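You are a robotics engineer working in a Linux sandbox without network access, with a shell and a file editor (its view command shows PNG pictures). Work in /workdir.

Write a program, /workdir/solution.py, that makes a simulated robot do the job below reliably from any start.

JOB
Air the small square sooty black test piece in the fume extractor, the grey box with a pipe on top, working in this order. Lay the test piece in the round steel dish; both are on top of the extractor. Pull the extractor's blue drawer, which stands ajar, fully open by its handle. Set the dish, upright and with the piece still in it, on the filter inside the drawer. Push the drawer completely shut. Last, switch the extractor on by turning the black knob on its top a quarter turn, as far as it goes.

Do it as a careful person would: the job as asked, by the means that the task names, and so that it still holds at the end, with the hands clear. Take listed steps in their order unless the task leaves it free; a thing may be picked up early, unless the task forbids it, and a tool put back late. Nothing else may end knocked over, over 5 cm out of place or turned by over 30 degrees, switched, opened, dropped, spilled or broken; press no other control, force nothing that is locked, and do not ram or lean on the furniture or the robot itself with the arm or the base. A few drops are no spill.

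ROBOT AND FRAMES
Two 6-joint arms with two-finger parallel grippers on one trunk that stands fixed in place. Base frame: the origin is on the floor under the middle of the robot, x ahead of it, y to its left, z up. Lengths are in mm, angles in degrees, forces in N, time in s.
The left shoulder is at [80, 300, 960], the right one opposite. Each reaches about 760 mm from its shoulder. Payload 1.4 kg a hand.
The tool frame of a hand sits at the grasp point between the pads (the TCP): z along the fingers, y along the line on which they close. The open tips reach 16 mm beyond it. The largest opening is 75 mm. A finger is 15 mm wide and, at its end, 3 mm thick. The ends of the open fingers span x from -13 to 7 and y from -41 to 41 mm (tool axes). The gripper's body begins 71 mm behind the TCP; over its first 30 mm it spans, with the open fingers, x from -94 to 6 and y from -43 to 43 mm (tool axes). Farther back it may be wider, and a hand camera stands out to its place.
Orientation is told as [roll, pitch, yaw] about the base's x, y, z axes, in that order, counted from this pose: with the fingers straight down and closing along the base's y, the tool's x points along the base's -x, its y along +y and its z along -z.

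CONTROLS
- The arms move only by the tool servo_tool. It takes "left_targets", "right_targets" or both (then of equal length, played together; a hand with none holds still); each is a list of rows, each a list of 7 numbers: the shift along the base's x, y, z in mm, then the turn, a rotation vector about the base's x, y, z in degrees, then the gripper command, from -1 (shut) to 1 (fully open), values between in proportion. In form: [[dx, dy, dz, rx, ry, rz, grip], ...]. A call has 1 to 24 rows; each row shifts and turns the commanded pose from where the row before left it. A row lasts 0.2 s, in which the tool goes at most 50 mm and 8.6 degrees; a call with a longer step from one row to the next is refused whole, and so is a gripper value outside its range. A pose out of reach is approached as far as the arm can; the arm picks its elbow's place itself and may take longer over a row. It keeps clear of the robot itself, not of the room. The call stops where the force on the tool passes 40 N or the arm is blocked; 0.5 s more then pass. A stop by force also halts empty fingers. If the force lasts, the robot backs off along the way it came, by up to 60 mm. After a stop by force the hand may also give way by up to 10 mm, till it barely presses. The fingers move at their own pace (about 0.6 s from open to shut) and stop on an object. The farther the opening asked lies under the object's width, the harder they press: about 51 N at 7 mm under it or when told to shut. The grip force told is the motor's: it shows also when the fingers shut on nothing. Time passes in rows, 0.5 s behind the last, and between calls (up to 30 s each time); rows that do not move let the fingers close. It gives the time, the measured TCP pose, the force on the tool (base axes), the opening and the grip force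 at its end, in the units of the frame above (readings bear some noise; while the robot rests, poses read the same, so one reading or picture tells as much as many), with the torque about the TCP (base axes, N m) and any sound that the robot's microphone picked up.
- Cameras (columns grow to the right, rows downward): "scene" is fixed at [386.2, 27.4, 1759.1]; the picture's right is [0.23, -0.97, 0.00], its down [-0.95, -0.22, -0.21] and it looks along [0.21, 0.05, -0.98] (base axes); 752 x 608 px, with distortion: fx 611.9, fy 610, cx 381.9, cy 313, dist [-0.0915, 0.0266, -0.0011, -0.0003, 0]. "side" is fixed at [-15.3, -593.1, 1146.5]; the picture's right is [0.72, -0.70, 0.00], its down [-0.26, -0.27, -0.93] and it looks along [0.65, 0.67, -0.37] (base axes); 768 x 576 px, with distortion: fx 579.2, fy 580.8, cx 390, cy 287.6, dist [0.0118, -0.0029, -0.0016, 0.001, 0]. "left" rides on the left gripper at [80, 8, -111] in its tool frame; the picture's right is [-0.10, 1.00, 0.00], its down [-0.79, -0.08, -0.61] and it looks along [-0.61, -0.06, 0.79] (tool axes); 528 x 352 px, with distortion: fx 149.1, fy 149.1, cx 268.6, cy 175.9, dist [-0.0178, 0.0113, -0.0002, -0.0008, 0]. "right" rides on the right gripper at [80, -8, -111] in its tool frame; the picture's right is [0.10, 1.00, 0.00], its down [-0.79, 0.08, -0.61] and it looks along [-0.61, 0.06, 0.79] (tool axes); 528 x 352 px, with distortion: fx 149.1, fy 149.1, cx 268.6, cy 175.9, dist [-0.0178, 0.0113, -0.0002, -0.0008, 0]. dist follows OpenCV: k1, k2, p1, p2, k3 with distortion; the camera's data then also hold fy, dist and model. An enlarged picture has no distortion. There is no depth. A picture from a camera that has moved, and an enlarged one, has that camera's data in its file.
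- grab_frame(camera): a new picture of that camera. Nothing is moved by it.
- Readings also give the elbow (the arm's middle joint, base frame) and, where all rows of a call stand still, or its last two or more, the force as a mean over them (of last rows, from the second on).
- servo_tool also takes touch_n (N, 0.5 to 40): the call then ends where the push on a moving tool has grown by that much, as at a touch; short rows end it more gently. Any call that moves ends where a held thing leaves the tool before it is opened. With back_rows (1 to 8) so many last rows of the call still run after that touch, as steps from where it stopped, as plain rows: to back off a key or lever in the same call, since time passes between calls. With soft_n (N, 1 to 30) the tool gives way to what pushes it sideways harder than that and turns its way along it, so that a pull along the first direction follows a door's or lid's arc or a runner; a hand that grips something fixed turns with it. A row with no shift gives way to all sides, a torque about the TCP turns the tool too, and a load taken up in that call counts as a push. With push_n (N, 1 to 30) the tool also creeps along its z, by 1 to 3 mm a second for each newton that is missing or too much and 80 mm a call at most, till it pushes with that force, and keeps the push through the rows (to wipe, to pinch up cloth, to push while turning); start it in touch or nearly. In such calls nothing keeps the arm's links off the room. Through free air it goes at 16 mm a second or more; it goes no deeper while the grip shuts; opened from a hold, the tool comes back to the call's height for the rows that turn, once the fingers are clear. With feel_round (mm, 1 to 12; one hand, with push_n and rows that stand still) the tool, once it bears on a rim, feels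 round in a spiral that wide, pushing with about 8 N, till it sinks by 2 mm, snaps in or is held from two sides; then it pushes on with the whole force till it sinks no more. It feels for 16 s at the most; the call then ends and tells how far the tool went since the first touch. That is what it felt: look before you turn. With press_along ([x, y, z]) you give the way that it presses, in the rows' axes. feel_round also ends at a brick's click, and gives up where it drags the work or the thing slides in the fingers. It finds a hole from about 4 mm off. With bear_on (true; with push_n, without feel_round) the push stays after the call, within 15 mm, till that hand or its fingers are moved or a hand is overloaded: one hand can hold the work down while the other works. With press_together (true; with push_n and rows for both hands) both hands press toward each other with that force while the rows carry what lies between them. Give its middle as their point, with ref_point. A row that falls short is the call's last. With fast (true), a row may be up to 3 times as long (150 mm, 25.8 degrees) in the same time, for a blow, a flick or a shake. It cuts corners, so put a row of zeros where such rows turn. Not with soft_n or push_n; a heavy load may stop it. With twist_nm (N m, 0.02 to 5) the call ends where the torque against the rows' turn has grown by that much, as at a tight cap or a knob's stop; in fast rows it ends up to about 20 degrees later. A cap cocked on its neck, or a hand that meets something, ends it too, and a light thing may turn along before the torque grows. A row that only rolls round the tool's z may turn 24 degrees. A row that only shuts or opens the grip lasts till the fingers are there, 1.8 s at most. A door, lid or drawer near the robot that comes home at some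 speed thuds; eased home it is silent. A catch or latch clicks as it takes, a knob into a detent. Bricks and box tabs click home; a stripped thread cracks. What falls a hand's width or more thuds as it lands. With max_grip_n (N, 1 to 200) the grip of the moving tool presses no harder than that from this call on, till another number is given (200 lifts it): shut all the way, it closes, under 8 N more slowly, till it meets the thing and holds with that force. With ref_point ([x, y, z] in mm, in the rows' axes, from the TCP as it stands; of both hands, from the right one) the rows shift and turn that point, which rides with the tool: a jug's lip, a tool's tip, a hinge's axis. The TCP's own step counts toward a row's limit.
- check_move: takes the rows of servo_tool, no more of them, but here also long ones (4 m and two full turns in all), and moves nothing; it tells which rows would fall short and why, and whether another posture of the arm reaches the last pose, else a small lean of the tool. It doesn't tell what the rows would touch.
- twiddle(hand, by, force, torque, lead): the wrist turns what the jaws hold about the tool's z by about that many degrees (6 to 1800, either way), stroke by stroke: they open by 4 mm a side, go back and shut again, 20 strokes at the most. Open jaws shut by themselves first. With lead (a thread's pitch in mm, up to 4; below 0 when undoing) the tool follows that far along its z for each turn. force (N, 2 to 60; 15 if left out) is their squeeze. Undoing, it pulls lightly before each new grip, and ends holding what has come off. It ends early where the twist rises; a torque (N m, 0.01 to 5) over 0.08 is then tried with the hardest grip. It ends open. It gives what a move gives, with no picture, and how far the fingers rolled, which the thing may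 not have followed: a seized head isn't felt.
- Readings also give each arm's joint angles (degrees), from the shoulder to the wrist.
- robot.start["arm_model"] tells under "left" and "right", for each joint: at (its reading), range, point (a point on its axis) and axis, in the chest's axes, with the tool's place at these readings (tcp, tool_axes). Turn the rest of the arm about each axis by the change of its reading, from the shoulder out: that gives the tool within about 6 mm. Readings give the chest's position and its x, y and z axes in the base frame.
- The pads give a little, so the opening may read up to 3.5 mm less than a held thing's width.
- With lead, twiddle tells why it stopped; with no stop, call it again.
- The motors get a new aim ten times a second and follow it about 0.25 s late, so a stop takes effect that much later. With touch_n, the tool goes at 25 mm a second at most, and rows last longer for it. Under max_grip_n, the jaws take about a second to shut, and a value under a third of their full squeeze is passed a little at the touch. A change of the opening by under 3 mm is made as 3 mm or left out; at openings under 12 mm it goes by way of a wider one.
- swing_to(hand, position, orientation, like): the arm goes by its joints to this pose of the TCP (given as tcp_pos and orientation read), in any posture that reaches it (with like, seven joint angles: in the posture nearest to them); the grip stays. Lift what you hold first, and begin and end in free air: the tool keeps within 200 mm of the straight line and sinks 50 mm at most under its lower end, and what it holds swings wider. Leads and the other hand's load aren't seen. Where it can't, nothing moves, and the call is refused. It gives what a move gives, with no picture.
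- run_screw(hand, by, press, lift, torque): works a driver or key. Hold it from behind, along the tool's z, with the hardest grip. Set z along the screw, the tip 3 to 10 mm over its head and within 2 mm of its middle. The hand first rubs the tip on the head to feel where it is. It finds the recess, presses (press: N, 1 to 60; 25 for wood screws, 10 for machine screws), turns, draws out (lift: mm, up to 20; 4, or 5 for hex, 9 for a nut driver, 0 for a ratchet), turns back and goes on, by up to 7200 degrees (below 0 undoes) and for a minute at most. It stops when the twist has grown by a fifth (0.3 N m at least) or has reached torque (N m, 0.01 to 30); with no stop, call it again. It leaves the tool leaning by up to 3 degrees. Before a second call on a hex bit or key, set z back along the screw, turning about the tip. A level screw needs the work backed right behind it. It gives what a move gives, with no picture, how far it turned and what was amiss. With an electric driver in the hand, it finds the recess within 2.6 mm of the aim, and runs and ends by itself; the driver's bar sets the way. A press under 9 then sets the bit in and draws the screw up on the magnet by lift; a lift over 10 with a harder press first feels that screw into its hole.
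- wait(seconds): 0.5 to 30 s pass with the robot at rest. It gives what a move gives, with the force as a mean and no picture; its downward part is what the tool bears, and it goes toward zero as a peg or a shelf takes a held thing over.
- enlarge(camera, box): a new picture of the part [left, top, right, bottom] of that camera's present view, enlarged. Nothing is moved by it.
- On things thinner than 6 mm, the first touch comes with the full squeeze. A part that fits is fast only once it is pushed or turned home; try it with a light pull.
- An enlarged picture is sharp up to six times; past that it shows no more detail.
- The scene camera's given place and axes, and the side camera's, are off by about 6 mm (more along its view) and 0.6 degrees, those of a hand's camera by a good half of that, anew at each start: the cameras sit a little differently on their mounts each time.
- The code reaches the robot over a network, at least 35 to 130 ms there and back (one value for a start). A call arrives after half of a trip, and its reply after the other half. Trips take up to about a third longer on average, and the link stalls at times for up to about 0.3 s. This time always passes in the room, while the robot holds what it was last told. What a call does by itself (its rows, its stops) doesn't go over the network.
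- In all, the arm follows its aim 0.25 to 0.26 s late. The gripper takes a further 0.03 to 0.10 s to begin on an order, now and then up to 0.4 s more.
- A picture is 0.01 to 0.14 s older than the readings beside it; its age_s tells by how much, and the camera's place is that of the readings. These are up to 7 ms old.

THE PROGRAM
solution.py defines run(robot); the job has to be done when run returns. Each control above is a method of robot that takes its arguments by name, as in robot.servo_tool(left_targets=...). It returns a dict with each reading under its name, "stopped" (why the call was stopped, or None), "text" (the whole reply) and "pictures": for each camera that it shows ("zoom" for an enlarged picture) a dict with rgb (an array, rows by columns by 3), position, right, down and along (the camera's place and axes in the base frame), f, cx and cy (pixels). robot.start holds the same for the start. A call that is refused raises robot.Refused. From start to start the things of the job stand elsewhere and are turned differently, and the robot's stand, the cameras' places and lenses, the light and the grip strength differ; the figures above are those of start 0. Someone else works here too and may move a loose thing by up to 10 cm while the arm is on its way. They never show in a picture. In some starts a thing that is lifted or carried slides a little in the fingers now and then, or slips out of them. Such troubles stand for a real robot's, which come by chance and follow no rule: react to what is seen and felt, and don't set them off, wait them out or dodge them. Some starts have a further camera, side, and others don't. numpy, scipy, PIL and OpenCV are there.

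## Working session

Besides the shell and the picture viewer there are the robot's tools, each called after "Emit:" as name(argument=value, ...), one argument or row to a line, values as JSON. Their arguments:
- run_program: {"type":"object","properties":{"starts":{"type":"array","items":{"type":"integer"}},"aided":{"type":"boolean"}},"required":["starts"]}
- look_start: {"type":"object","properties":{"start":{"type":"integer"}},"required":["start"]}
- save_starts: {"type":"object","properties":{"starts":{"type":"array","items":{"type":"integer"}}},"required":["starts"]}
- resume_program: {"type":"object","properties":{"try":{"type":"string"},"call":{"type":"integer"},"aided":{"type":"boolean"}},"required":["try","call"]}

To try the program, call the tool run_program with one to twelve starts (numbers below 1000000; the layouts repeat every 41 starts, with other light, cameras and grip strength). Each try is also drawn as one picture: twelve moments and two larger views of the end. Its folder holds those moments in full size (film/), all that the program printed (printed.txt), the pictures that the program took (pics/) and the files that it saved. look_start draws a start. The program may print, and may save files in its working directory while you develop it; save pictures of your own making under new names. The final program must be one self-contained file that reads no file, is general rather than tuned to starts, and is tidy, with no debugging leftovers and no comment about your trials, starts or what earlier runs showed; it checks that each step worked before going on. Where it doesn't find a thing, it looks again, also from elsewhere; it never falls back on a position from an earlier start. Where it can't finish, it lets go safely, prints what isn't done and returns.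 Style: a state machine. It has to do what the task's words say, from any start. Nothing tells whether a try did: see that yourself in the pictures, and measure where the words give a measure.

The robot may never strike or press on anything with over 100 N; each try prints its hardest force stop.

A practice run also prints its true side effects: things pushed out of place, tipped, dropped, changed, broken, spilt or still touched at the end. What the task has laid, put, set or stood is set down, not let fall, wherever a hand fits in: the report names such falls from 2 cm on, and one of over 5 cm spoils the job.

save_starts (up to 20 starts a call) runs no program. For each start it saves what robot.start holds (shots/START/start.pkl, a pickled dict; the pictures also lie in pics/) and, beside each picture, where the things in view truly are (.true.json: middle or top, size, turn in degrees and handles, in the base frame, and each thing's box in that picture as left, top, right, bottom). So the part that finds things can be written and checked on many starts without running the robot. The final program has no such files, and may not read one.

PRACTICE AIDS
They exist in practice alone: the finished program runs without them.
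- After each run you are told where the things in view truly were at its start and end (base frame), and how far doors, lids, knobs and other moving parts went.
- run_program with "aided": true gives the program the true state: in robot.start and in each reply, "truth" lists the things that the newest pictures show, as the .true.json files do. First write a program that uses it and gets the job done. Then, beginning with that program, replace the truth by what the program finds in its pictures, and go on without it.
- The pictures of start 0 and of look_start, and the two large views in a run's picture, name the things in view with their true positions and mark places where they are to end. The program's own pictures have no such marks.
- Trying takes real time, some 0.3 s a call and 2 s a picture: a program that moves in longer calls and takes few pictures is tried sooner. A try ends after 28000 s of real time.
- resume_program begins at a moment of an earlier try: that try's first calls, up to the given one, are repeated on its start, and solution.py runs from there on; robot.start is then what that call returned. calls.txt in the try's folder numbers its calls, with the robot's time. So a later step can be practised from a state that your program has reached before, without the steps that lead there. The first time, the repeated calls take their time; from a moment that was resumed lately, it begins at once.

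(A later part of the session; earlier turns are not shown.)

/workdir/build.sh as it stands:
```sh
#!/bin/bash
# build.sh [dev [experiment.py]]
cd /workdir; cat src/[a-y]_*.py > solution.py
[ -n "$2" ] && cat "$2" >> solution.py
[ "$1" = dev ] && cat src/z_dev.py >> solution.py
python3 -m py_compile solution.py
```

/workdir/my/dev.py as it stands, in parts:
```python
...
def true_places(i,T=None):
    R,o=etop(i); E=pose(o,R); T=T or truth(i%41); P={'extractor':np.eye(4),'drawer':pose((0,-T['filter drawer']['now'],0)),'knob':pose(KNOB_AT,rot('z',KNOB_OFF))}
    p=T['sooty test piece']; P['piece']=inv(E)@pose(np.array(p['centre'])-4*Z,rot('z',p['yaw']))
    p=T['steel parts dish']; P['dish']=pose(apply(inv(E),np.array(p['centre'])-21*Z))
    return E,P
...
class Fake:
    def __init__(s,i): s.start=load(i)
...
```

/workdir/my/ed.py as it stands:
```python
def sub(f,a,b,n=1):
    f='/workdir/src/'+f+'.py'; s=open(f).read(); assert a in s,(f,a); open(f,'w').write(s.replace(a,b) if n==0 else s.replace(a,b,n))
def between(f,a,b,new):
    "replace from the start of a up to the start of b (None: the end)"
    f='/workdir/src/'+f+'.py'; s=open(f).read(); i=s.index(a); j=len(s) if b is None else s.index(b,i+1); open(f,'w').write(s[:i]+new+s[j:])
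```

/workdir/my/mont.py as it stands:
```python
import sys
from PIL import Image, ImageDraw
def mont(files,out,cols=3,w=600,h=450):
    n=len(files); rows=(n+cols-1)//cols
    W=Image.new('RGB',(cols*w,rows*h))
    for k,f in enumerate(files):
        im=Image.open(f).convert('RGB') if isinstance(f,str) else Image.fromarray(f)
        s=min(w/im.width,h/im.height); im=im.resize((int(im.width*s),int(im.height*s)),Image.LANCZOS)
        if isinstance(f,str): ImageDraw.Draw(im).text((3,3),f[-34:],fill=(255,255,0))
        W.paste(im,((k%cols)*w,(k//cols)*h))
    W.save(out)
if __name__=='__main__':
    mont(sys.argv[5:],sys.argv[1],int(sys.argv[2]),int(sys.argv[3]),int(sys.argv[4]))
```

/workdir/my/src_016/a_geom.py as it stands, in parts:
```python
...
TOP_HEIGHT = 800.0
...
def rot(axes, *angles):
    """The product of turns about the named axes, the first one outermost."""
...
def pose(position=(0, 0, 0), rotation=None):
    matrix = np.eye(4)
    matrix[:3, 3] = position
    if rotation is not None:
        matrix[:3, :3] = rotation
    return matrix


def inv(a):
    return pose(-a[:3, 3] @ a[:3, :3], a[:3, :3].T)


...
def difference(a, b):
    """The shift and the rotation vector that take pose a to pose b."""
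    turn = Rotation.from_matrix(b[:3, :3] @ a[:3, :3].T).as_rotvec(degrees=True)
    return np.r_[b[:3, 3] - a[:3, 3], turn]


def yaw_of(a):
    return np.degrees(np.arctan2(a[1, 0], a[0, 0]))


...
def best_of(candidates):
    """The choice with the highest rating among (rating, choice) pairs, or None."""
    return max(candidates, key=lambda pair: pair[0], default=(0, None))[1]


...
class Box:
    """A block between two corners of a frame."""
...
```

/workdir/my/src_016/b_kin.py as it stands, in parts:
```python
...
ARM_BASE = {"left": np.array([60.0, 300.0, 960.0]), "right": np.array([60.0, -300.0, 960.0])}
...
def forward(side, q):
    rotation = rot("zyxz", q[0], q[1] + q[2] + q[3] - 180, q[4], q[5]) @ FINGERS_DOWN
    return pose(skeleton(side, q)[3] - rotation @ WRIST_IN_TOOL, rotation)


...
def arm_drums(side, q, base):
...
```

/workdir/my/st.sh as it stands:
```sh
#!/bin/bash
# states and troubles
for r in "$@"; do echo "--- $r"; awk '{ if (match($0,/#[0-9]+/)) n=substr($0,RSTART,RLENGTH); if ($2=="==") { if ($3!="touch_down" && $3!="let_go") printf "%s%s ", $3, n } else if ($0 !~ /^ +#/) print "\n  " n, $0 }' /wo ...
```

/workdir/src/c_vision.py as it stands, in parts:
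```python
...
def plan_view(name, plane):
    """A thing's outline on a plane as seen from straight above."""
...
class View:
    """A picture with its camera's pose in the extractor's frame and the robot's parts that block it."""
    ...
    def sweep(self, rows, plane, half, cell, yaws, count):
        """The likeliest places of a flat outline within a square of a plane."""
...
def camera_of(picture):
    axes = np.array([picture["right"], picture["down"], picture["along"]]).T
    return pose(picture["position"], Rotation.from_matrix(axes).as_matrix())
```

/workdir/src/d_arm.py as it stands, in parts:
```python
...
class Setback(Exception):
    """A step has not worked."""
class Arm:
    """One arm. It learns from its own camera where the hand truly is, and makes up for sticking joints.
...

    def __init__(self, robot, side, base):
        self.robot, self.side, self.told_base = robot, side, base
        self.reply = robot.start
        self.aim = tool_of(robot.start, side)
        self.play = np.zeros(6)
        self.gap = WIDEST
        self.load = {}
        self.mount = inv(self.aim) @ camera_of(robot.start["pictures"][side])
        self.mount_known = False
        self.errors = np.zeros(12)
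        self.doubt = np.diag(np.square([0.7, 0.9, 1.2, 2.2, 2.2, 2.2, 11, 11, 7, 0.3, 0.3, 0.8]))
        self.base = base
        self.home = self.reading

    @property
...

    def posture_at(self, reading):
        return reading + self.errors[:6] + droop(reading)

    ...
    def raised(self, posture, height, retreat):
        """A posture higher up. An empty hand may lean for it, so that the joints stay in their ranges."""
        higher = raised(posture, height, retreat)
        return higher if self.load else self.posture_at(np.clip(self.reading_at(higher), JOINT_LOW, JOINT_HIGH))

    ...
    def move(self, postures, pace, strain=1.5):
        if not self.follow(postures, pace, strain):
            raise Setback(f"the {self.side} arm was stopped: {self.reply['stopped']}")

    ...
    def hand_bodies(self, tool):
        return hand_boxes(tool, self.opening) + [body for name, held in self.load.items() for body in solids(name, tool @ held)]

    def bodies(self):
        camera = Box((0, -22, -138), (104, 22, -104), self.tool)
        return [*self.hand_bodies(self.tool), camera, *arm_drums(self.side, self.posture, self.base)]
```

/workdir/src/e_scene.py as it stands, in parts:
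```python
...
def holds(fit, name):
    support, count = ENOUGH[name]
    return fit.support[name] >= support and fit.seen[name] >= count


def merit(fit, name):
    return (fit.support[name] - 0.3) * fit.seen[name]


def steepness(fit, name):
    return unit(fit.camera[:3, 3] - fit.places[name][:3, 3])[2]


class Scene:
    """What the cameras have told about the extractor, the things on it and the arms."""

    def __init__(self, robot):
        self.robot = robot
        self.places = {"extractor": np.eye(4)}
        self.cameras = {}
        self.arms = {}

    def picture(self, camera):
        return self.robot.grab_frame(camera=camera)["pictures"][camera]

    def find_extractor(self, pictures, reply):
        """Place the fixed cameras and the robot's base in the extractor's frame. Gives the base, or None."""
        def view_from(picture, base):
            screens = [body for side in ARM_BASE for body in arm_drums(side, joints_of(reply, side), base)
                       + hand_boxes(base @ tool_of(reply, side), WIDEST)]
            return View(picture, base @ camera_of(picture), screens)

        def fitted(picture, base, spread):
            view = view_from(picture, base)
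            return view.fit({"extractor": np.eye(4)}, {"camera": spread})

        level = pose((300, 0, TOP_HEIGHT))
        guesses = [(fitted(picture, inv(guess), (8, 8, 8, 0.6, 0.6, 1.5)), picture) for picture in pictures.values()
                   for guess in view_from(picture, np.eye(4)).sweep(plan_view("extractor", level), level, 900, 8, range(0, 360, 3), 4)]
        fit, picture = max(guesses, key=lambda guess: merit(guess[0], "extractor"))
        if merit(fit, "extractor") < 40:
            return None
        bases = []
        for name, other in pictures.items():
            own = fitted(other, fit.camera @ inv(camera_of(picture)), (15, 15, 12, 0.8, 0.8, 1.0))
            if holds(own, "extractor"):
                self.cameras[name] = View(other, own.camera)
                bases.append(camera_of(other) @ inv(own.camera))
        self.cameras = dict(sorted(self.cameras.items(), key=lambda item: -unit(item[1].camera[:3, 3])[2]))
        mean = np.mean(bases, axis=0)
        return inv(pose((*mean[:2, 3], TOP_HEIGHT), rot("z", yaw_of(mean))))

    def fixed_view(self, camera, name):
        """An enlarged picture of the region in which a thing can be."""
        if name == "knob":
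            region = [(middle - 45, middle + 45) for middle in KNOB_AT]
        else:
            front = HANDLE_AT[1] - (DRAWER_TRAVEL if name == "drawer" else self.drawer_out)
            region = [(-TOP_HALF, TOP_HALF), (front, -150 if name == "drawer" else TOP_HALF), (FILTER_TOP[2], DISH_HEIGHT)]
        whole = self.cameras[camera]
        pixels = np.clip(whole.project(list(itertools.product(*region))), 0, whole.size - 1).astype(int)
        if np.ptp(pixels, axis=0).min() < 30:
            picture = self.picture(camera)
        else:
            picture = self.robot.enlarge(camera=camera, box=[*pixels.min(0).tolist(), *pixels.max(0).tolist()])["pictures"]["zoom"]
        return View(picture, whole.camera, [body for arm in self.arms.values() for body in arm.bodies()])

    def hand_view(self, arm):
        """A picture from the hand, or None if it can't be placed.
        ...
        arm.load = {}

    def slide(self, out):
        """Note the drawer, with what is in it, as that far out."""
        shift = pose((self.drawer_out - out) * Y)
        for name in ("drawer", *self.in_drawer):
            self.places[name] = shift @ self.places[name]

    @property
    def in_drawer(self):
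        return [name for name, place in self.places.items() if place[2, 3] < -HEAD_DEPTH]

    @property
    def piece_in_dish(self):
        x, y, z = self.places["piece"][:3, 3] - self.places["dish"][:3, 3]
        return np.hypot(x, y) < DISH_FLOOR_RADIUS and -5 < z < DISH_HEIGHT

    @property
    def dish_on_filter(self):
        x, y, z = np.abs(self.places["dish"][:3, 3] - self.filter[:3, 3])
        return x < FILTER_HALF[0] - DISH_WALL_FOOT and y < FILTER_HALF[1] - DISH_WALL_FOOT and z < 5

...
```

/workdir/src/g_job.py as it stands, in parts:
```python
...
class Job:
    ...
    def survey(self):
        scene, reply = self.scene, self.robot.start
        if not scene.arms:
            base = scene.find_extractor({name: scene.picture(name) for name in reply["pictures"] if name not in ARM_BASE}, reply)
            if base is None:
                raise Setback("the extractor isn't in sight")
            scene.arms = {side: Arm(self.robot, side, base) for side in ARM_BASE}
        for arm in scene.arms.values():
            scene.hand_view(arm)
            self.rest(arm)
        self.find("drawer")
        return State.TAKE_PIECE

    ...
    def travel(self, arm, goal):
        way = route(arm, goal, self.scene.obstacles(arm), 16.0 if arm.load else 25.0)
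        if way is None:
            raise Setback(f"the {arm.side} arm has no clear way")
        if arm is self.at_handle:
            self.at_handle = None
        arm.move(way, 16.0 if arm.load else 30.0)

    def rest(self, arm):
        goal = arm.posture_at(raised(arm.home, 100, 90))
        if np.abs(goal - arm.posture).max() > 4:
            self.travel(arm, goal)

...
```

```bash
cd /workdir/my && cat > e2.py <<'EOF'
from ed import *
between('e_scene','''    def __init__(self, robot):''','''    def fixed_view''','''    def __init__(self, robot):
        self.robot = robot
        self.places = {}
        self.cameras = {}
        self.arms = {side: Arm(robot, side) for side in ARM_BASE}

    def picture(self, camera):
        return self.robot.grab_frame(camera=camera)["pictures"][camera]

    def find_extractor(self, cameras):
        """Place the fixed cameras and the arms in the extractor's frame. Tells whether it was found."""
        pictures = {camera: self.picture(camera) for camera in cameras}
        level, alone = pose((300, 0, TOP_HEIGHT)), {"extractor": np.eye(4)}

        def view_from(camera, base):
            screens = [body for arm in self.arms.values() for body in arm.bodies(base)]
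            return View(pictures[camera], base @ camera_of(pictures[camera]), screens)

        def fitted(camera, base, spread):
            """The fit of a camera's picture, and the place of the robot's base that follows from it."""
            fit = view_from(camera, base).fit(alone, {"camera": np.multiply(spread, 3 if camera in self.arms else 1)})
            return fit, fit.camera @ inv(camera_of(pictures[camera]))

        def guesses(camera):
            return view_from(camera, np.eye(4)).sweep(plan_view("extractor", level), level, 900, 8, range(0, 360, 3), 4)

        fits = [fitted(camera, inv(guess), (8, 8, 8, 0.6, 0.6, 1.5)) for camera in cameras for guess in guesses(camera)]
        rough = best_of((merit(fit, "extractor"), base) for fit, base in fits if merit(fit, "extractor") > 40)
        if rough is None:
            return False
        fits = {camera: fitted(camera, rough, (15, 15, 12, 0.8, 0.8, 1.0)) for camera in cameras if camera not in self.arms}
        bases = []
        for camera, (fit, base) in sorted(fits.items(), key=lambda item: -steepness(item[1][0], "extractor")):
            if holds(fit, "extractor"):
                self.cameras[camera] = View(pictures[camera], fit.camera)
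                bases.append(base)
        mean = np.mean([inv(base) for base in bases or [rough]], axis=0)
        for arm in self.arms.values():
            arm.base = arm.told_base = inv(pose((*mean[:2, 3], TOP_HEIGHT), rot("z", yaw_of(mean))))
        self.places = alone
        return True

''')
sub('d_arm','''    def __init__(self, robot, side, base):
        self.robot, self.side, self.told_base = robot, side, base
''','''    def __init__(self, robot, side):
        self.robot, self.side = robot, side
        self.base = self.told_base = np.eye(4)
''')
sub('d_arm','''        self.base = base
        self.home = self.reading
''','''        self.home = self.reading
''')
sub('d_arm','''    def posture_at(self, reading):''','''    @property
    def at_rest(self):
        """The posture in which the arm is out of the way: above and behind where it began."""
        return self.posture_at(raised(self.home, 100, 90))

    def posture_at(self, reading):''')
between('d_arm','    def bodies(self):',None,'''    def bodies(self, base=None):
        base = self.base if base is None else base
        tool = base @ forward(self.side, self.posture)
        camera = Box((0, -22, -138), (104, 22, -104), tool)
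        return [*self.hand_bodies(tool), camera, *arm_drums(self.side, self.posture, base)]


''')
between('g_job','''        scene, reply = self.scene, self.robot.start''','''        for arm in scene.arms.values():
            scene.hand_view(arm)''','''        scene, cameras = self.scene, list(self.robot.start["pictures"])
        if not scene.places and not scene.find_extractor([camera for camera in cameras if camera not in scene.arms]):
            for arm in scene.arms.values():
                arm.move([arm.at_rest], 30.0)
            if not scene.find_extractor(cameras):
                raise Setback("the extractor isn't in sight")
''')
sub('g_job','''        goal = arm.posture_at(raised(arm.home, 100, 90))
        if np.abs(goal - arm.posture).max() > 4:
            self.travel(arm, goal)''','''        if np.abs(arm.at_rest - arm.posture).max() > 4:
            self.travel(arm, arm.at_rest)''')
EOF
python3 e2.py; cat > t24.py <<'EOF'
from dev import *
cams=sys.argv[1].split(',')
for i in range(int(sys.argv[2]),int(sys.argv[3])):
    r=Fake(i); sc=Scene(r); sc.picture=lambda c:r.start['pictures'][c]; t=time.time()
    ok=sc.find_extractor([c for c in cams if c in r.start['pictures']]); E,P=true_places(i)
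    print(i,ok,list(sc.cameras),difference(E,inv(sc.arms['left'].base)) if ok else '',f'{time.time()-t:.1f}s',flush=True)
EOF
export OMP_NUM_THREADS=1; python3 t24.py scene,side 0 8;  python3 t24.py left,right 0 8
```

```text
0 True ['scene', 'side'] [-5.3  5.4  0.   0.   0.   0.2] 13.9s
1 True ['scene', 'side'] [ 7.2 -9.6  0.   0.   0.   0.1] 13.7s
2 True ['side', 'scene'] [-5.3  1.9  0.   0.   0.   0.3] 14.4s
3 True ['scene'] [6.1 6.2 0.  0.  0.  0.1] 7.1s
4 True ['side', 'scene'] [ 0.3 -3.7  0.   0.   0.  -0.1] 13.8s
5 True ['side', 'scene'] [ 3.4 -1.5  0.   0.   0.   0.1] 13.8s
6 True ['scene', 'side'] [0.3 5.5 0.  0.  0.  0.2] 14.0s
7 True ['side', 'scene'] [1.  5.9 0.  0.  0.  0.3] 13.8s
0 False []  12.9s
1 False []  12.9s
2 False []  12.8s
3 False []  12.8s
4 False []  13.0s
5 False []  12.8s
6 False []  12.6s
7 False []  12.8s
```

```bash
cd /workdir/my && python3 - <<'EOF'
from ed import *
sub('e_scene','''screens = [body for arm in self.arms.values() for body in arm.bodies(base)]''','''screens = [body for arm in self.arms.values() if arm.side != camera for body in arm.bodies(base)]''')
EOF
export OMP_NUM_THREADS=1; python3 t24.py left,right 0 6 & python3 t24.py left,right 6 12; wait
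```

```text
6 False []  13.3s
0 False []  13.7s
7 True [] [-9.6 -7.2  0.   0.   0.  -1.3] 13.2s
1 True [] [-5.4 -7.7  0.   0.   0.  -1.4] 13.1s
8 True [] [ 4.6 -9.4  0.   0.   0.  -1.2] 13.1s
2 False []  13.1s
9 True [] [-3.9 -0.4  0.   0.   0.   0.4] 13.0s
3 True [] [-2.8 -8.4  0.   0.   0.  -2.2] 13.1s
10 True [] [1.9 3.  0.  0.  0.  0.1] 13.0s
4 True [] [13.3  8.2  0.   0.   0.   2.6] 13.0s
11 False []  12.9s
5 True [] [ 8.6 -5.5  0.   0.   0.  -1.6] 13.0s
```

```bash
cd /workdir && ./build.sh dev && wc -l solution.py
```

```text
1928 solution.py
```

Emit:
run_program(
  starts=[101,102,103,105,106,107,108,109,111],
  aided=true,
)

```text
start 101: the program ran to its end; ended at 281 s after 150 calls; force stops 0; side effects: none; picture: runs/020_start101/film.png
truly, at the start (base frame, mm): sooty test piece middle [738.0, 171.0, 804.0], turned 66.0 degrees; steel parts dish middle [566.0, 56.0, 821.0], turned 91.0 degrees; filter drawer middle [511.0, -68.0, 607.0], slid to 60.0 (shut 0.0, open 300.0); used filter middle [587.0, 7.0, 584.0], turned -45.0 degrees; extractor switch middle [481.0, 85.0, 811.0], turned to 0.0 degrees (shut 0.0, open 90.0)
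truly, at the end (base frame, mm): sooty test piece middle [637.0, 43.0, 623.0], turned 79.0 degrees; steel parts dish middle [631.0, 46.0, 626.0], turned 105.0 degrees; filter drawer middle [554.0, -26.0, 607.0], slid to 0.0 (shut 0.0, open 300.0); used filter middle [629.0, 49.0, 584.0], turned -45.0 degrees; extractor switch middle [481.0, 85.0, 811.0], turned to 90.0 degrees (shut 0.0, open 90.0); fire extinguisher middle [119.0, -615.0, 809.0], turned -135.0 degrees
truly, parts that move: filter drawer slides from 0 (shut) to 300 (open) mm: 60 at the start, -0 to 300 on the way, 0 at the end; extractor switch turns from 0 (shut) to 90 (open) degrees: 0 at the start, 0 to 90 on the way, 90 at the end

start 102: the program ran to its end; ended at 315 s after 172 calls; force stops 0; side effects: none; picture: runs/020_start102/film.png
truly, at the start (base frame, mm): sooty test piece middle [727.0, 160.0, 804.0], turned 129.0 degrees; steel parts dish middle [562.0, 62.0, 821.0], turned 147.0 degrees; filter drawer middle [511.0, -68.0, 607.0], slid to 60.0 (shut 0.0, open 300.0); used filter middle [587.0, 7.0, 584.0], turned -45.0 degrees; extractor switch middle [481.0, 85.0, 811.0], turned to 0.0 degrees (shut 0.0, open 90.0); fire extinguisher middle [119.0, -615.0, 809.0], turned -135.0 degrees
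truly, at the end (base frame, mm): sooty test piece middle [631.0, 47.0, 623.0], turned 124.0 degrees; steel parts dish middle [632.0, 48.0, 626.0], turned 116.0 degrees; filter drawer middle [554.0, -26.0, 607.0], slid to -0.0 (shut 0.0, open 300.0); used filter middle [629.0, 49.0, 584.0], turned -45.0 degrees; extractor switch middle [481.0, 85.0, 811.0], turned to 90.0 degrees (shut 0.0, open 90.0); fire extinguisher middle [119.0, -615.0, 809.0], turned -135.0 degrees
truly, parts that move: filter drawer slides from 0 (shut) to 300 (open) mm: 60 at the start, -0 to 300 on the way, -0 at the end; extractor switch turns from 0 (shut) to 90 (open) degrees: 0 at the start, 0 to 90 on the way, 90 at the end

start 103: the program ran to its end; ended at 257 s after 141 calls; force stops 0; side effects: none; picture: runs/020_start103/film.png
truly, at the start (base frame, mm): sooty test piece middle [678.0, 230.0, 804.0], turned 71.0 degrees; steel parts dish middle [525.0, 144.0, 821.0], turned -115.0 degrees; filter drawer middle [441.0, -68.0, 607.0], slid to 60.0 (shut 0.0, open 300.0); used filter middle [516.0, 7.0, 584.0], turned -45.0 degrees; extractor switch middle [410.0, 85.0, 811.0], turned to 0.0 degrees (shut 0.0, open 90.0)
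truly, at the end (base frame, mm): filter drawer middle [483.0, -26.0, 607.0], slid to -0.0 (shut 0.0, open 300.0); used filter middle [559.0, 49.0, 584.0], turned -45.0 degrees; extractor switch middle [411.0, 85.0, 811.0], turned to 90.0 degrees (shut 0.0, open 90.0)
truly, parts that move: filter drawer slides from 0 (shut) to 300 (open) mm: 60 at the start, -0 to 300 on the way, -0 at the end; extractor switch turns from 0 (shut) to 90 (open) degrees: 0 at the start, 0 to 90 on the way, 90 at the end

start 105: the program ran to its end; ended at 255 s after 139 calls; force stops 0; side effects: none; picture: runs/020_start105/film.png
truly, at the start (base frame, mm): sooty test piece middle [670.0, 317.0, 804.0], turned -21.0 degrees; steel parts dish middle [696.0, 105.0, 821.0], turned 60.0 degrees; filter drawer middle [511.0, -68.0, 607.0], slid to 60.0 (shut 0.0, open 300.0); used filter middle [587.0, 7.0, 584.0], turned -45.0 degrees; extractor switch middle [481.0, 85.0, 811.0], turned to 0.0 degrees (shut 0.0, open 90.0); fire extinguisher middle [119.0, -615.0, 809.0], turned -135.0 degrees
truly, at the end (base frame, mm): filter drawer middle [554.0, -26.0, 607.0], slid to -0.0 (shut 0.0, open 300.0); used filter middle [629.0, 49.0, 584.0], turned -45.0 degrees; extractor switch middle [481.0, 85.0, 811.0], turned to 89.8 degrees (shut 0.0, open 90.0); fire extinguisher middle [119.0, -615.0, 809.0], turned -135.0 degrees
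truly, parts that move: filter drawer slides from 0 (shut) to 300 (open) mm: 60 at the start, -0 to 300 on the way, -0 at the end; extractor switch turns from 0 (shut) to 90 (open) degrees: 0 at the start, 0 to 90 on the way, 89.8 at the end

start 106: the program ran to its end; ended at 304 s after 153 calls; force stops 0; side effects: none; picture: runs/020_start106/film.png
truly, at the start (base frame, mm): sooty test piece middle [297.0, 698.0, 804.0], turned 44.0 degrees; steel parts dish middle [435.0, 526.0, 821.0], turned -45.0 degrees; filter drawer middle [460.0, 413.0, 607.0], slid to 60.0 (shut 0.0, open 300.0); used filter middle [460.0, 520.0, 584.0], turned 0.0 degrees; extractor switch middle [330.0, 500.0, 811.0], turned to 0.0 degrees (shut 0.0, open 90.0); fire extinguisher middle [569.0, -251.0, 809.0], turned -90.0 degrees
truly, at the end (base frame, mm): sooty test piece middle [466.0, 580.0, 623.0], turned -35.0 degrees; steel parts dish middle [466.0, 578.0, 626.0], turned -109.0 degrees; filter drawer middle [460.0, 473.0, 607.0], slid to -0.0 (shut 0.0, open 300.0); used filter middle [460.0, 580.0, 584.0], turned 0.0 degrees; extractor switch middle [330.0, 500.0, 811.0], turned to 90.0 degrees (shut 0.0, open 90.0); fire extinguisher middle [569.0, -251.0, 809.0], turned -90.0 degrees
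truly, parts that move: filter drawer slides from 0 (shut) to 300 (open) mm: 60 at the start, -0 to 300 on the way, -0 at the end; extractor switch turns from 0 (shut) to 90 (open) degrees: 0 at the start, 0 to 90 on the way, 90 at the end

start 107: the program ran to its end; ended at 260 s after 141 calls; force stops 0; side effects: none; picture: runs/020_start107/film.png
truly, at the start (base frame, mm): sooty test piece middle [722.0, 312.0, 804.0], turned 176.0 degrees; steel parts dish middle [621.0, 206.0, 821.0], turned -123.0 degrees; filter drawer middle [547.0, -33.0, 607.0], slid to 60.0 (shut 0.0, open 300.0); used filter middle [622.0, 42.0, 584.0], turned -45.0 degrees; extractor switch middle [516.0, 121.0, 811.0], turned to 0.0 degrees (shut 0.0, open 90.0); fire extinguisher middle [154.0, -580.0, 809.0], turned -135.0 degrees
truly, at the end (base frame, mm): sooty test piece middle [672.0, 69.0, 623.0], turned 111.0 degrees; steel parts dish middle [672.0, 75.0, 626.0], turned 176.0 degrees; filter drawer middle [589.0, 9.0, 607.0], slid to -0.0 (shut 0.0, open 300.0); used filter middle [665.0, 85.0, 584.0], turned -45.0 degrees; extractor switch middle [517.0, 120.0, 811.0], turned to 90.0 degrees (shut 0.0, open 90.0); fire extinguisher middle [154.0, -580.0, 809.0], turned -135.0 degrees
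truly, parts that move: filter drawer slides from 0 (shut) to 300 (open) mm: 60 at the start, -0 to 300 on the way, -0 at the end; extractor switch turns from 0 (shut) to 90 (open) degrees: 0 at the start, 0 to 90 on the way, 90 at the end

start 108: the program ran to its end; ended at 258 s after 141 calls; force stops 0; side effects: none; picture: runs/020_start108/film.png
truly, at the start (base frame, mm): sooty test piece middle [745.0, 213.0, 804.0], turned -10.0 degrees; steel parts dish middle [554.0, 74.0, 821.0], turned 65.0 degrees; filter drawer middle [511.0, -68.0, 607.0], slid to 60.0 (shut 0.0, open 300.0); used filter middle [587.0, 7.0, 584.0], turned -45.0 degrees; extractor switch middle [481.0, 85.0, 811.0], turned to -0.0 degrees (shut 0.0, open 90.0); fire extinguisher middle [119.0, -615.0, 809.0], turned -135.0 degrees
truly, at the end (base frame, mm): filter drawer middle [554.0, -26.0, 607.0], slid to 0.0 (shut 0.0, open 300.0); used filter middle [629.0, 49.0, 584.0], turned -45.0 degrees; extractor switch middle [481.0, 85.0, 811.0], turned to 89.4 degrees (shut 0.0, open 90.0); fire extinguisher middle [119.0, -615.0, 809.0], turned -135.0 degrees
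truly, parts that move: filter drawer slides from 0 (shut) to 300 (open) mm: 60 at the start, -0 to 300 on the way, 0 at the end; extractor switch turns from 0 (shut) to 90 (open) degrees: -0 at the start, -0 to 90 on the way, 89.4 at the end

start 109: the program ran to its end; ended at 271 s after 140 calls; force stops 0; side effects: none; picture: runs/020_start109/film.png
truly, at the start (base frame, mm): sooty test piece middle [711.0, 327.0, 804.0], turned -124.0 degrees; steel parts dish middle [672.0, 100.0, 821.0], turned 129.0 degrees; filter drawer middle [547.0, -33.0, 607.0], slid to 60.0 (shut 0.0, open 300.0); used filter middle [622.0, 42.0, 584.0], turned -45.0 degrees; extractor switch middle [516.0, 121.0, 811.0], turned to 0.0 degrees (shut 0.0, open 90.0); fire extinguisher middle [154.0, -580.0, 809.0], turned -135.0 degrees
truly, at the end (base frame, mm): sooty test piece middle [674.0, 78.0, 623.0], turned -96.0 degrees; steel parts dish middle [670.0, 79.0, 626.0], turned 142.0 degrees; filter drawer middle [589.0, 9.0, 607.0], slid to -0.0 (shut 0.0, open 300.0); used filter middle [665.0, 85.0, 584.0], turned -45.0 degrees; extractor switch middle [517.0, 120.0, 811.0], turned to 90.0 degrees (shut 0.0, open 90.0); fire extinguisher middle [154.0, -580.0, 809.0], turned -135.0 degrees
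truly, parts that move: filter drawer slides from 0 (shut) to 300 (open) mm: 60 at the start, -0 to 300 on the way, -0 at the end; extractor switch turns from 0 (shut) to 90 (open) degrees: 0 at the start, 0 to 90 on the way, 90 at the end

start 111: the program ran to its end; ended at 260 s after 140 calls; force stops 0; side effects: none; picture: runs/020_start111/film.png
truly, at the start (base frame, mm): sooty test piece middle [764.0, 384.0, 804.0], turned -124.0 degrees; steel parts dish middle [626.0, 113.0, 821.0], turned 46.0 degrees; filter drawer middle [582.0, 2.0, 607.0], slid to 60.0 (shut 0.0, open 300.0); used filter middle [658.0, 78.0, 584.0], turned -45.0 degrees; extractor switch middle [552.0, 156.0, 811.0], turned to 0.0 degrees (shut 0.0, open 90.0); fire extinguisher middle [190.0, -544.0, 809.0], turned -135.0 degrees
truly, at the end (base frame, mm): sooty test piece middle [705.0, 120.0, 623.0], turned -119.0 degrees; steel parts dish middle [705.0, 119.0, 626.0], turned 36.0 degrees; filter drawer middle [625.0, 45.0, 607.0], slid to -0.0 (shut 0.0, open 300.0); extractor switch middle [552.0, 156.0, 811.0], turned to 90.0 degrees (shut 0.0, open 90.0); fire extinguisher middle [190.0, -544.0, 809.0], turned -135.0 degrees
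truly, parts that move: filter drawer slides from 0 (shut) to 300 (open) mm: 60 at the start, -0 to 300 on the way, -0 at the end; extractor switch turns from 0 (shut) to 90 (open) degrees: 0 at the start, 0 to 90 on the way, 90 at the end
```

```bash
cd /workdir/my; ./st.sh $(ls ../runs | grep ^020); for r in 103 105 108; do grep -h 'spot \(dish\|piece\)' ../runs/020_start$r/log.txt | tail -2; done; grep -h -i 'thud\|sound\|heard' ../runs/020_*/log.txt | sed 's/.* o[0-9.]* //' | sort | uniq -c
```

```text
--- 020_start101
survey take_piece#9 lay_piece#34 open_drawer#50 take_dish#73 set_dish#90 shut_drawer#107 turn_knob#130 
  #150 [409s] The job is done.
  #150 real 409s
--- 020_start102
survey take_piece#9 draw_piece_nearer#15 take_piece#42 lay_piece#62 open_drawer#74 take_dish#95 set_dish#110 shut_drawer#128 turn_knob#151 
  #172 [383s] The job is done.
  #172 real 383s
--- 020_start103
survey take_piece#8 lay_piece#26 open_drawer#41 take_dish#63 set_dish#80 shut_drawer#97 turn_knob#121 
  #141 [369s] The job is done.
  #141 real 369s
--- 020_start105
survey take_piece#8 lay_piece#24 open_drawer#37 take_dish#58 set_dish#76 shut_drawer#93 turn_knob#118 
  #139 [331s] The job is done.
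  #139 real 331s
--- 020_start106
survey take_piece#9 lay_piece#25 open_drawer#37 take_dish#64 set_dish#82 shut_drawer#101 turn_knob#130 
  #153 [376s] The job is done.
  #153 real 376s
--- 020_start107
survey take_piece#9 lay_piece#27 open_drawer#39 take_dish#62 set_dish#77 shut_drawer#96 turn_knob#120 
  #141 [348s] The job is done.
  #141 real 348s
--- 020_start108
survey take_piece#8 lay_piece#27 open_drawer#42 take_dish#63 set_dish#79 shut_drawer#97 turn_knob#121 
  #141 [360s] The job is done.
  #141 real 360s
--- 020_start109
survey take_piece#9 lay_piece#29 open_drawer#41 take_dish#63 set_dish#79 shut_drawer#96 turn_knob#119 
  #140 [348s] The job is done.
  #140 real 348s
--- 020_start111
survey take_piece#9 lay_piece#30 open_drawer#43 take_dish#64 set_dish#79 shut_drawer#96 turn_knob#120 
  #140 [371s] The job is done.
  #140 real 371s
  #96 spot dish fixed True 0.78/120 [-6.6, -354.3, -195.0] yaw 30 tilt 0.0 true [-6.3, -354.3, -195.0] yaw -37 tilt 0
  #97 spot piece fixed True 0.89/40 [-3.6, -347.9, -181.5] yaw 60 tilt 0.0 true [-2.7, -347.9, -181.0] yaw -30 tilt 0
  #92 spot dish fixed True 0.79/120 [5.1, -357.9, -195.0] yaw 15 tilt 0.0 true [5.1, -357.1, -195.0] yaw 25 tilt 0
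  #93 spot piece fixed True 0.81/40 [9.0, -353.8, -181.5] yaw 39 tilt 0.0 true [8.6, -353.5, -181.0] yaw 40 tilt 0
  #96 spot dish fixed True 0.78/118 [2.1, -357.6, -195.0] yaw -44 tilt 0.0 true [1.5, -356.4, -195.0] yaw -21 tilt 0
  #97 spot piece fixed True 0.83/40 [6.4, -360.7, -181.5] yaw -23 tilt 0.0 true [5.8, -359.2, -181.0] yaw -22 tilt 0
      9  heard: click
      3  heard: thud
```

Emit:
run_program(
  starts=[113,115,116,118,121,122,86,89],
  aided=true,
)

```text
start 113: the program ran to its end; ended at 253 s after 136 calls; force stops 0; side effects: none; picture: runs/021_start113/film.png
truly, at the start (base frame, mm): sooty test piece middle [694.0, 224.0, 804.0], turned -61.0 degrees; steel parts dish middle [543.0, 20.0, 821.0], turned 80.0 degrees; filter drawer middle [441.0, -68.0, 607.0], slid to 60.0 (shut 0.0, open 300.0); used filter middle [516.0, 7.0, 584.0], turned -45.0 degrees; extractor switch middle [410.0, 85.0, 811.0], turned to 0.0 degrees (shut 0.0, open 90.0)
truly, at the end (base frame, mm): filter drawer middle [483.0, -26.0, 607.0], slid to -0.0 (shut 0.0, open 300.0); used filter middle [559.0, 49.0, 584.0], turned -45.0 degrees; extractor switch middle [411.0, 85.0, 811.0], turned to 90.0 degrees (shut 0.0, open 90.0)
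truly, parts that move: filter drawer slides from 0 (shut) to 300 (open) mm: 60 at the start, -0 to 300 on the way, -0 at the end; extractor switch turns from 0 (shut) to 90 (open) degrees: 0 at the start, 0 to 90 on the way, 90 at the end

start 115: the program ran to its end; ended at 279 s after 153 calls; force stops 0; side effects: none; picture: runs/021_start115/film.png
truly, at the start (base frame, mm): sooty test piece middle [721.0, 282.0, 804.0], turned -169.0 degrees; steel parts dish middle [656.0, 83.0, 821.0], turned -72.0 degrees; filter drawer middle [511.0, -68.0, 607.0], slid to 60.0 (shut 0.0, open 300.0); used filter middle [587.0, 7.0, 584.0], turned -45.0 degrees; extractor switch middle [481.0, 85.0, 811.0], turned to 0.0 degrees (shut 0.0, open 90.0)
truly, at the end (base frame, mm): filter drawer middle [554.0, -26.0, 607.0], slid to -0.0 (shut 0.0, open 300.0); used filter middle [629.0, 49.0, 584.0], turned -45.0 degrees; extractor switch middle [481.0, 85.0, 811.0], turned to 90.0 degrees (shut 0.0, open 90.0); fire extinguisher middle [119.0, -615.0, 809.0], turned -135.0 degrees
truly, parts that move: filter drawer slides from 0 (shut) to 300 (open) mm: 60 at the start, -0 to 300 on the way, -0 at the end; extractor switch turns from 0 (shut) to 90 (open) degrees: 0 at the start, 0 to 90 on the way, 90 at the end

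start 116: the program ran to its end; ended at 266 s after 140 calls; force stops 0; side effects: none; picture: runs/021_start116/film.png
truly, at the start (base frame, mm): sooty test piece middle [643.0, 215.0, 804.0], turned -27.0 degrees; steel parts dish middle [585.0, 54.0, 821.0], turned -148.0 degrees; filter drawer middle [441.0, -68.0, 607.0], slid to 60.0 (shut 0.0, open 300.0); used filter middle [516.0, 7.0, 584.0], turned -45.0 degrees; extractor switch middle [410.0, 85.0, 811.0], turned to 0.0 degrees (shut 0.0, open 90.0)
truly, at the end (base frame, mm): filter drawer middle [483.0, -26.0, 607.0], slid to -0.0 (shut 0.0, open 300.0); used filter middle [559.0, 49.0, 584.0], turned -45.0 degrees; extractor switch middle [411.0, 85.0, 811.0], turned to 90.0 degrees (shut 0.0, open 90.0)
truly, parts that move: filter drawer slides from 0 (shut) to 300 (open) mm: 60 at the start, -0 to 300 on the way, -0 at the end; extractor switch turns from 0 (shut) to 90 (open) degrees: 0 at the start, 0 to 90 on the way, 90 at the end

start 118: the program ran to its end; ended at 271 s after 143 calls; force stops 0; side effects: none; picture: runs/021_start118/film.png
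truly, at the start (base frame, mm): sooty test piece middle [726.0, 322.0, 804.0], turned 4.0 degrees; steel parts dish middle [662.0, 105.0, 821.0], turned 121.0 degrees; filter drawer middle [582.0, -68.0, 607.0], slid to 60.0 (shut 0.0, open 300.0); used filter middle [658.0, 7.0, 584.0], turned -45.0 degrees; extractor switch middle [552.0, 85.0, 811.0], turned to 0.0 degrees (shut 0.0, open 90.0); fire extinguisher middle [190.0, -615.0, 809.0], turned -135.0 degrees
truly, at the end (base frame, mm): sooty test piece middle [707.0, 49.0, 623.0], turned -37.0 degrees; steel parts dish middle [706.0, 50.0, 626.0], turned 103.0 degrees; filter drawer middle [625.0, -26.0, 607.0], slid to -0.0 (shut 0.0, open 300.0); extractor switch middle [552.0, 85.0, 811.0], turned to 90.0 degrees (shut 0.0, open 90.0); fire extinguisher middle [190.0, -615.0, 809.0], turned -135.0 degrees
truly, parts that move: filter drawer slides from 0 (shut) to 300 (open) mm: 60 at the start, -0 to 300 on the way, -0 at the end; extractor switch turns from 0 (shut) to 90 (open) degrees: 0 at the start, 0 to 90 on the way, 90 at the end

start 121: the program ran to its end; ended at 262 s after 140 calls; force stops 0; side effects: none; picture: runs/021_start121/film.png
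truly, at the start (base frame, mm): sooty test piece middle [716.0, 206.0, 804.0], turned -110.0 degrees; steel parts dish middle [608.0, 21.0, 821.0], turned -41.0 degrees; filter drawer middle [511.0, -68.0, 607.0], slid to 60.0 (shut 0.0, open 300.0); used filter middle [587.0, 7.0, 584.0], turned -45.0 degrees; extractor switch middle [481.0, 85.0, 811.0], turned to 0.0 degrees (shut 0.0, open 90.0); fire extinguisher middle [119.0, -615.0, 809.0], turned -135.0 degrees
truly, at the end (base frame, mm): sooty test piece middle [635.0, 41.0, 623.0], turned -124.0 degrees; steel parts dish middle [633.0, 46.0, 626.0], turned -29.0 degrees; filter drawer middle [554.0, -26.0, 607.0], slid to 0.0 (shut 0.0, open 300.0); used filter middle [629.0, 49.0, 584.0], turned -45.0 degrees; extractor switch middle [481.0, 85.0, 811.0], turned to 90.0 degrees (shut 0.0, open 90.0); fire extinguisher middle [119.0, -615.0, 809.0], turned -135.0 degrees
truly, parts that move: filter drawer slides from 0 (shut) to 300 (open) mm: 60 at the start, -0 to 300 on the way, 0 at the end; extractor switch turns from 0 (shut) to 90 (open) degrees: 0 at the start, 0 to 90 on the way, 90 at the end

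start 122: the program ran to its end; ended at 282 s after 142 calls; force stops 0; side effects: none; picture: runs/021_start122/film.png
truly, at the start (base frame, mm): sooty test piece middle [743.0, 292.0, 804.0], turned -68.0 degrees; steel parts dish middle [631.0, 49.0, 821.0], turned -159.0 degrees; filter drawer middle [582.0, -68.0, 607.0], slid to 60.0 (shut 0.0, open 300.0); used filter middle [658.0, 7.0, 584.0], turned -45.0 degrees; extractor switch middle [552.0, 85.0, 811.0], turned to 0.0 degrees (shut 0.0, open 90.0); fire extinguisher middle [190.0, -615.0, 809.0], turned -135.0 degrees
truly, at the end (base frame, mm): sooty test piece middle [703.0, 44.0, 623.0], turned -145.0 degrees; steel parts dish middle [700.0, 52.0, 626.0], turned 172.0 degrees; filter drawer middle [625.0, -26.0, 607.0], slid to -0.0 (shut 0.0, open 300.0); used filter middle [700.0, 49.0, 584.0], turned -45.0 degrees; extractor switch middle [552.0, 85.0, 811.0], turned to 90.0 degrees (shut 0.0, open 90.0); fire extinguisher middle [190.0, -615.0, 809.0], turned -135.0 degrees
truly, parts that move: filter drawer slides from 0 (shut) to 300 (open) mm: 60 at the start, -0 to 300 on the way, -0 at the end; extractor switch turns from 0 (shut) to 90 (open) degrees: 0 at the start, 0 to 90 on the way, 90 at the end

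start 86: the program ran to its end; ended at 293 s after 159 calls; force stops 0; side effects: none; picture: runs/021_start86/film.png
truly, at the start (base frame, mm): sooty test piece middle [673.0, 221.0, 804.0], turned -91.0 degrees; steel parts dish middle [626.0, 59.0, 821.0], turned 130.0 degrees; filter drawer middle [511.0, -68.0, 607.0], slid to 60.0 (shut 0.0, open 300.0); used filter middle [587.0, 7.0, 584.0], turned -45.0 degrees; extractor switch middle [481.0, 85.0, 811.0], turned to 0.0 degrees (shut 0.0, open 90.0); fire extinguisher middle [119.0, -615.0, 809.0], turned -135.0 degrees
truly, at the end (base frame, mm): sooty test piece middle [644.0, 39.0, 623.0], turned -116.0 degrees; steel parts dish middle [635.0, 46.0, 626.0], turned 127.0 degrees; filter drawer middle [554.0, -26.0, 607.0], slid to 0.0 (shut 0.0, open 300.0); used filter middle [629.0, 49.0, 584.0], turned -45.0 degrees; extractor switch middle [481.0, 85.0, 811.0], turned to 89.7 degrees (shut 0.0, open 90.0); fire extinguisher middle [119.0, -615.0, 809.0], turned -135.0 degrees
truly, parts that move: filter drawer slides from 0 (shut) to 300 (open) mm: 60 at the start, -0 to 300 on the way, 0 at the end; extractor switch turns from 0 (shut) to 90 (open) degrees: 0 at the start, 0 to 90 on the way, 89.7 at the end

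start 89: the program ran to its end; ended at 278 s after 151 calls; force stops 0; side effects: none; picture: runs/021_start89/film.png
truly, at the start (base frame, mm): sooty test piece middle [653.0, 251.0, 804.0], turned -158.0 degrees; steel parts dish middle [682.0, 83.0, 821.0], turned 120.0 degrees; filter drawer middle [582.0, -68.0, 607.0], slid to 60.0 (shut 0.0, open 300.0); used filter middle [658.0, 7.0, 584.0], turned -45.0 degrees; extractor switch middle [552.0, 85.0, 811.0], turned to 0.0 degrees (shut 0.0, open 90.0); fire extinguisher middle [190.0, -615.0, 809.0], turned -135.0 degrees
truly, at the end (base frame, mm): sooty test piece middle [718.0, 25.0, 623.0], turned 174.0 degrees; steel parts dish middle [716.0, 26.0, 626.0], turned 134.0 degrees; filter drawer middle [625.0, -26.0, 607.0], slid to -0.0 (shut 0.0, open 300.0); used filter middle [700.0, 49.0, 584.0], turned -45.0 degrees; extractor switch middle [552.0, 85.0, 811.0], turned to 90.0 degrees (shut 0.0, open 90.0); fire extinguisher middle [190.0, -615.0, 809.0], turned -135.0 degrees
truly, parts that move: filter drawer slides from 0 (shut) to 300 (open) mm: 60 at the start, -0 to 300 on the way, -0 at the end; extractor switch turns from 0 (shut) to 90 (open) degrees: 0 at the start, 0 to 90 on the way, 90 at the end
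```

```bash
cd /workdir/my; ./st.sh $(ls ../runs | grep ^021); for r in 113 115 116; do grep -h 'spot \(dish\|piece\)' ../runs/021_start$r/log.txt | tail -2; done; grep  -i 'thud' ../runs/02[01]_*/log.txt | cut -c1-200
```

```text
--- 021_start113
survey take_piece#8 lay_piece#25 open_drawer#37 take_dish#58 set_dish#73 shut_drawer#90 turn_knob#115 
  #136 [280s] The job is done.
  #136 real 280s
--- 021_start115
survey take_piece#8 lay_piece#39 open_drawer#52 take_dish#74 set_dish#90 shut_drawer#109 turn_knob#132 
  #153 [314s] The job is done.
  #153 real 314s
--- 021_start116
survey take_piece#8 lay_piece#26 open_drawer#38 take_dish#61 set_dish#79 shut_drawer#96 turn_knob#120 
  #140 [277s] The job is done.
  #140 real 277s
--- 021_start118
survey take_piece#9 lay_piece#28 open_drawer#40 take_dish#63 set_dish#78 shut_drawer#95 turn_knob#119 
  #143 [320s] The job is done.
  #143 real 320s
--- 021_start121
survey take_piece#9 lay_piece#29 open_drawer#41 take_dish#63 set_dish#80 shut_drawer#97 turn_knob#120 
  #140 [281s] The job is done.
  #140 real 281s
--- 021_start122
survey take_piece#9 lay_piece#27 open_drawer#40 take_dish#62 set_dish#77 shut_drawer#94 turn_knob#118 
  #142 [316s] The job is done.
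  #142 real 316s
--- 021_start86
survey take_piece#9 lay_piece#26 
  #27 [82s] LAY_PIECE: the left arm was stopped: stopped in row 9 (left hand): the held thing left the tool; the commanded pose is now the measured one
take_piece#30 lay_piece#47 open_drawer#59 take_dish#82 set_dish#98 shut_drawer#115 turn_knob#138 
  #159 [309s] The job is done.
  #159 real 309s
--- 021_start89
survey take_piece#9 lay_piece#26 open_drawer#38 take_dish#60 set_dish#82 shut_drawer#104 turn_knob#127 
  #151 [316s] The job is done.
  #151 real 316s
  #89 spot dish fixed True 0.83/120 [2.8, -359.8, -195.0] yaw 30 tilt 0.0 true [3.6, -359.9, -195.0] yaw -27 tilt 0
  #90 spot piece fixed True 0.90/40 [12.7, -350.7, -181.5] yaw 42 tilt 0.0 true [12.8, -350.7, -181.0] yaw 42 tilt 0
  #108 spot dish fixed True 0.76/120 [8.3, -358.0, -195.0] yaw -0 tilt 0.0 true [8.6, -357.8, -195.0] yaw -26 tilt 0
  #109 spot piece fixed True 0.86/40 [21.7, -351.1, -181.5] yaw 26 tilt 0.0 true [22.0, -350.0, -181.0] yaw 27 tilt 0
  #95 spot dish fixed True 0.63/120 [-1.3, -361.6, -195.0] yaw -15 tilt 0.0 true [0.1, -357.8, -195.0] yaw -28 tilt 0
  #96 spot piece fixed True 0.86/40 [2.5, -361.7, -181.5] yaw 6 tilt 0.0 true [4.4, -357.8, -181.0] yaw 6 tilt 0
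../runs/020_start101/log.txt:   #123 r n9 d[3, 3, 0] at [-13.3, -262.7, -173.5] q[10, 76, 91, -16, 43, -58] F[-8, -5, 8] tz0.21 o11.5  heard: thud
../runs/020_start103/log.txt:   #114 r n10 d[3, 4, 0] at [-12.5, -260.7, -171.1] q[13, 73, 109, -30, 40, -57] F[-5, -5, 7] tz0.17 o11.4  heard: thud
../runs/020_start106/log.txt:   #123 l n12 d[0, 6, 0] at [-32.0, -259.3, -175.5] q[1, 64, 102, 4, 24, -8] F[2, -6, 1] tz0.03 o11.4  heard: thud
../runs/021_start116/log.txt:   #114 r n10 d[3, 3, 0] at [-12.7, -260.4, -170.8] q[11, 73, 108, -26, 44, -60] F[-7, -7, 8] tz0.11 o11.5  heard: thud
../runs/021_start118/log.txt:   #112 r n10 d[3, 4, 0] at [-8.4, -261.7, -172.4] q[18, 74, 75, 5, 9, -64] F[-6, -4, 6] tz0.35 o11.5  heard: thud
../runs/021_start121/log.txt:   #114 r n10 d[3, 4, 0] at [-13.1, -261.0, -169.7] q[10, 77, 89, -12, 43, -57] F[-7, -6, 8] tz0.24 o11.8  heard: thud
../runs/021_start122/log.txt:   #112 r n10 d[3, 3, 0] at [-5.2, -261.9, -174.4] q[18, 76, 70, 13, 2, -64] F[-7, -5, 6] tz0.27 o11.3  heard: thud
../runs/021_start86/log.txt:   #131 r n10 d[3, 4, 0] at [11.4, -259.9, -169.0] q[8, 81, 79, -2, 44, -51] F[-8, -5, 7] tz0.23 o11.8  heard: thud
```

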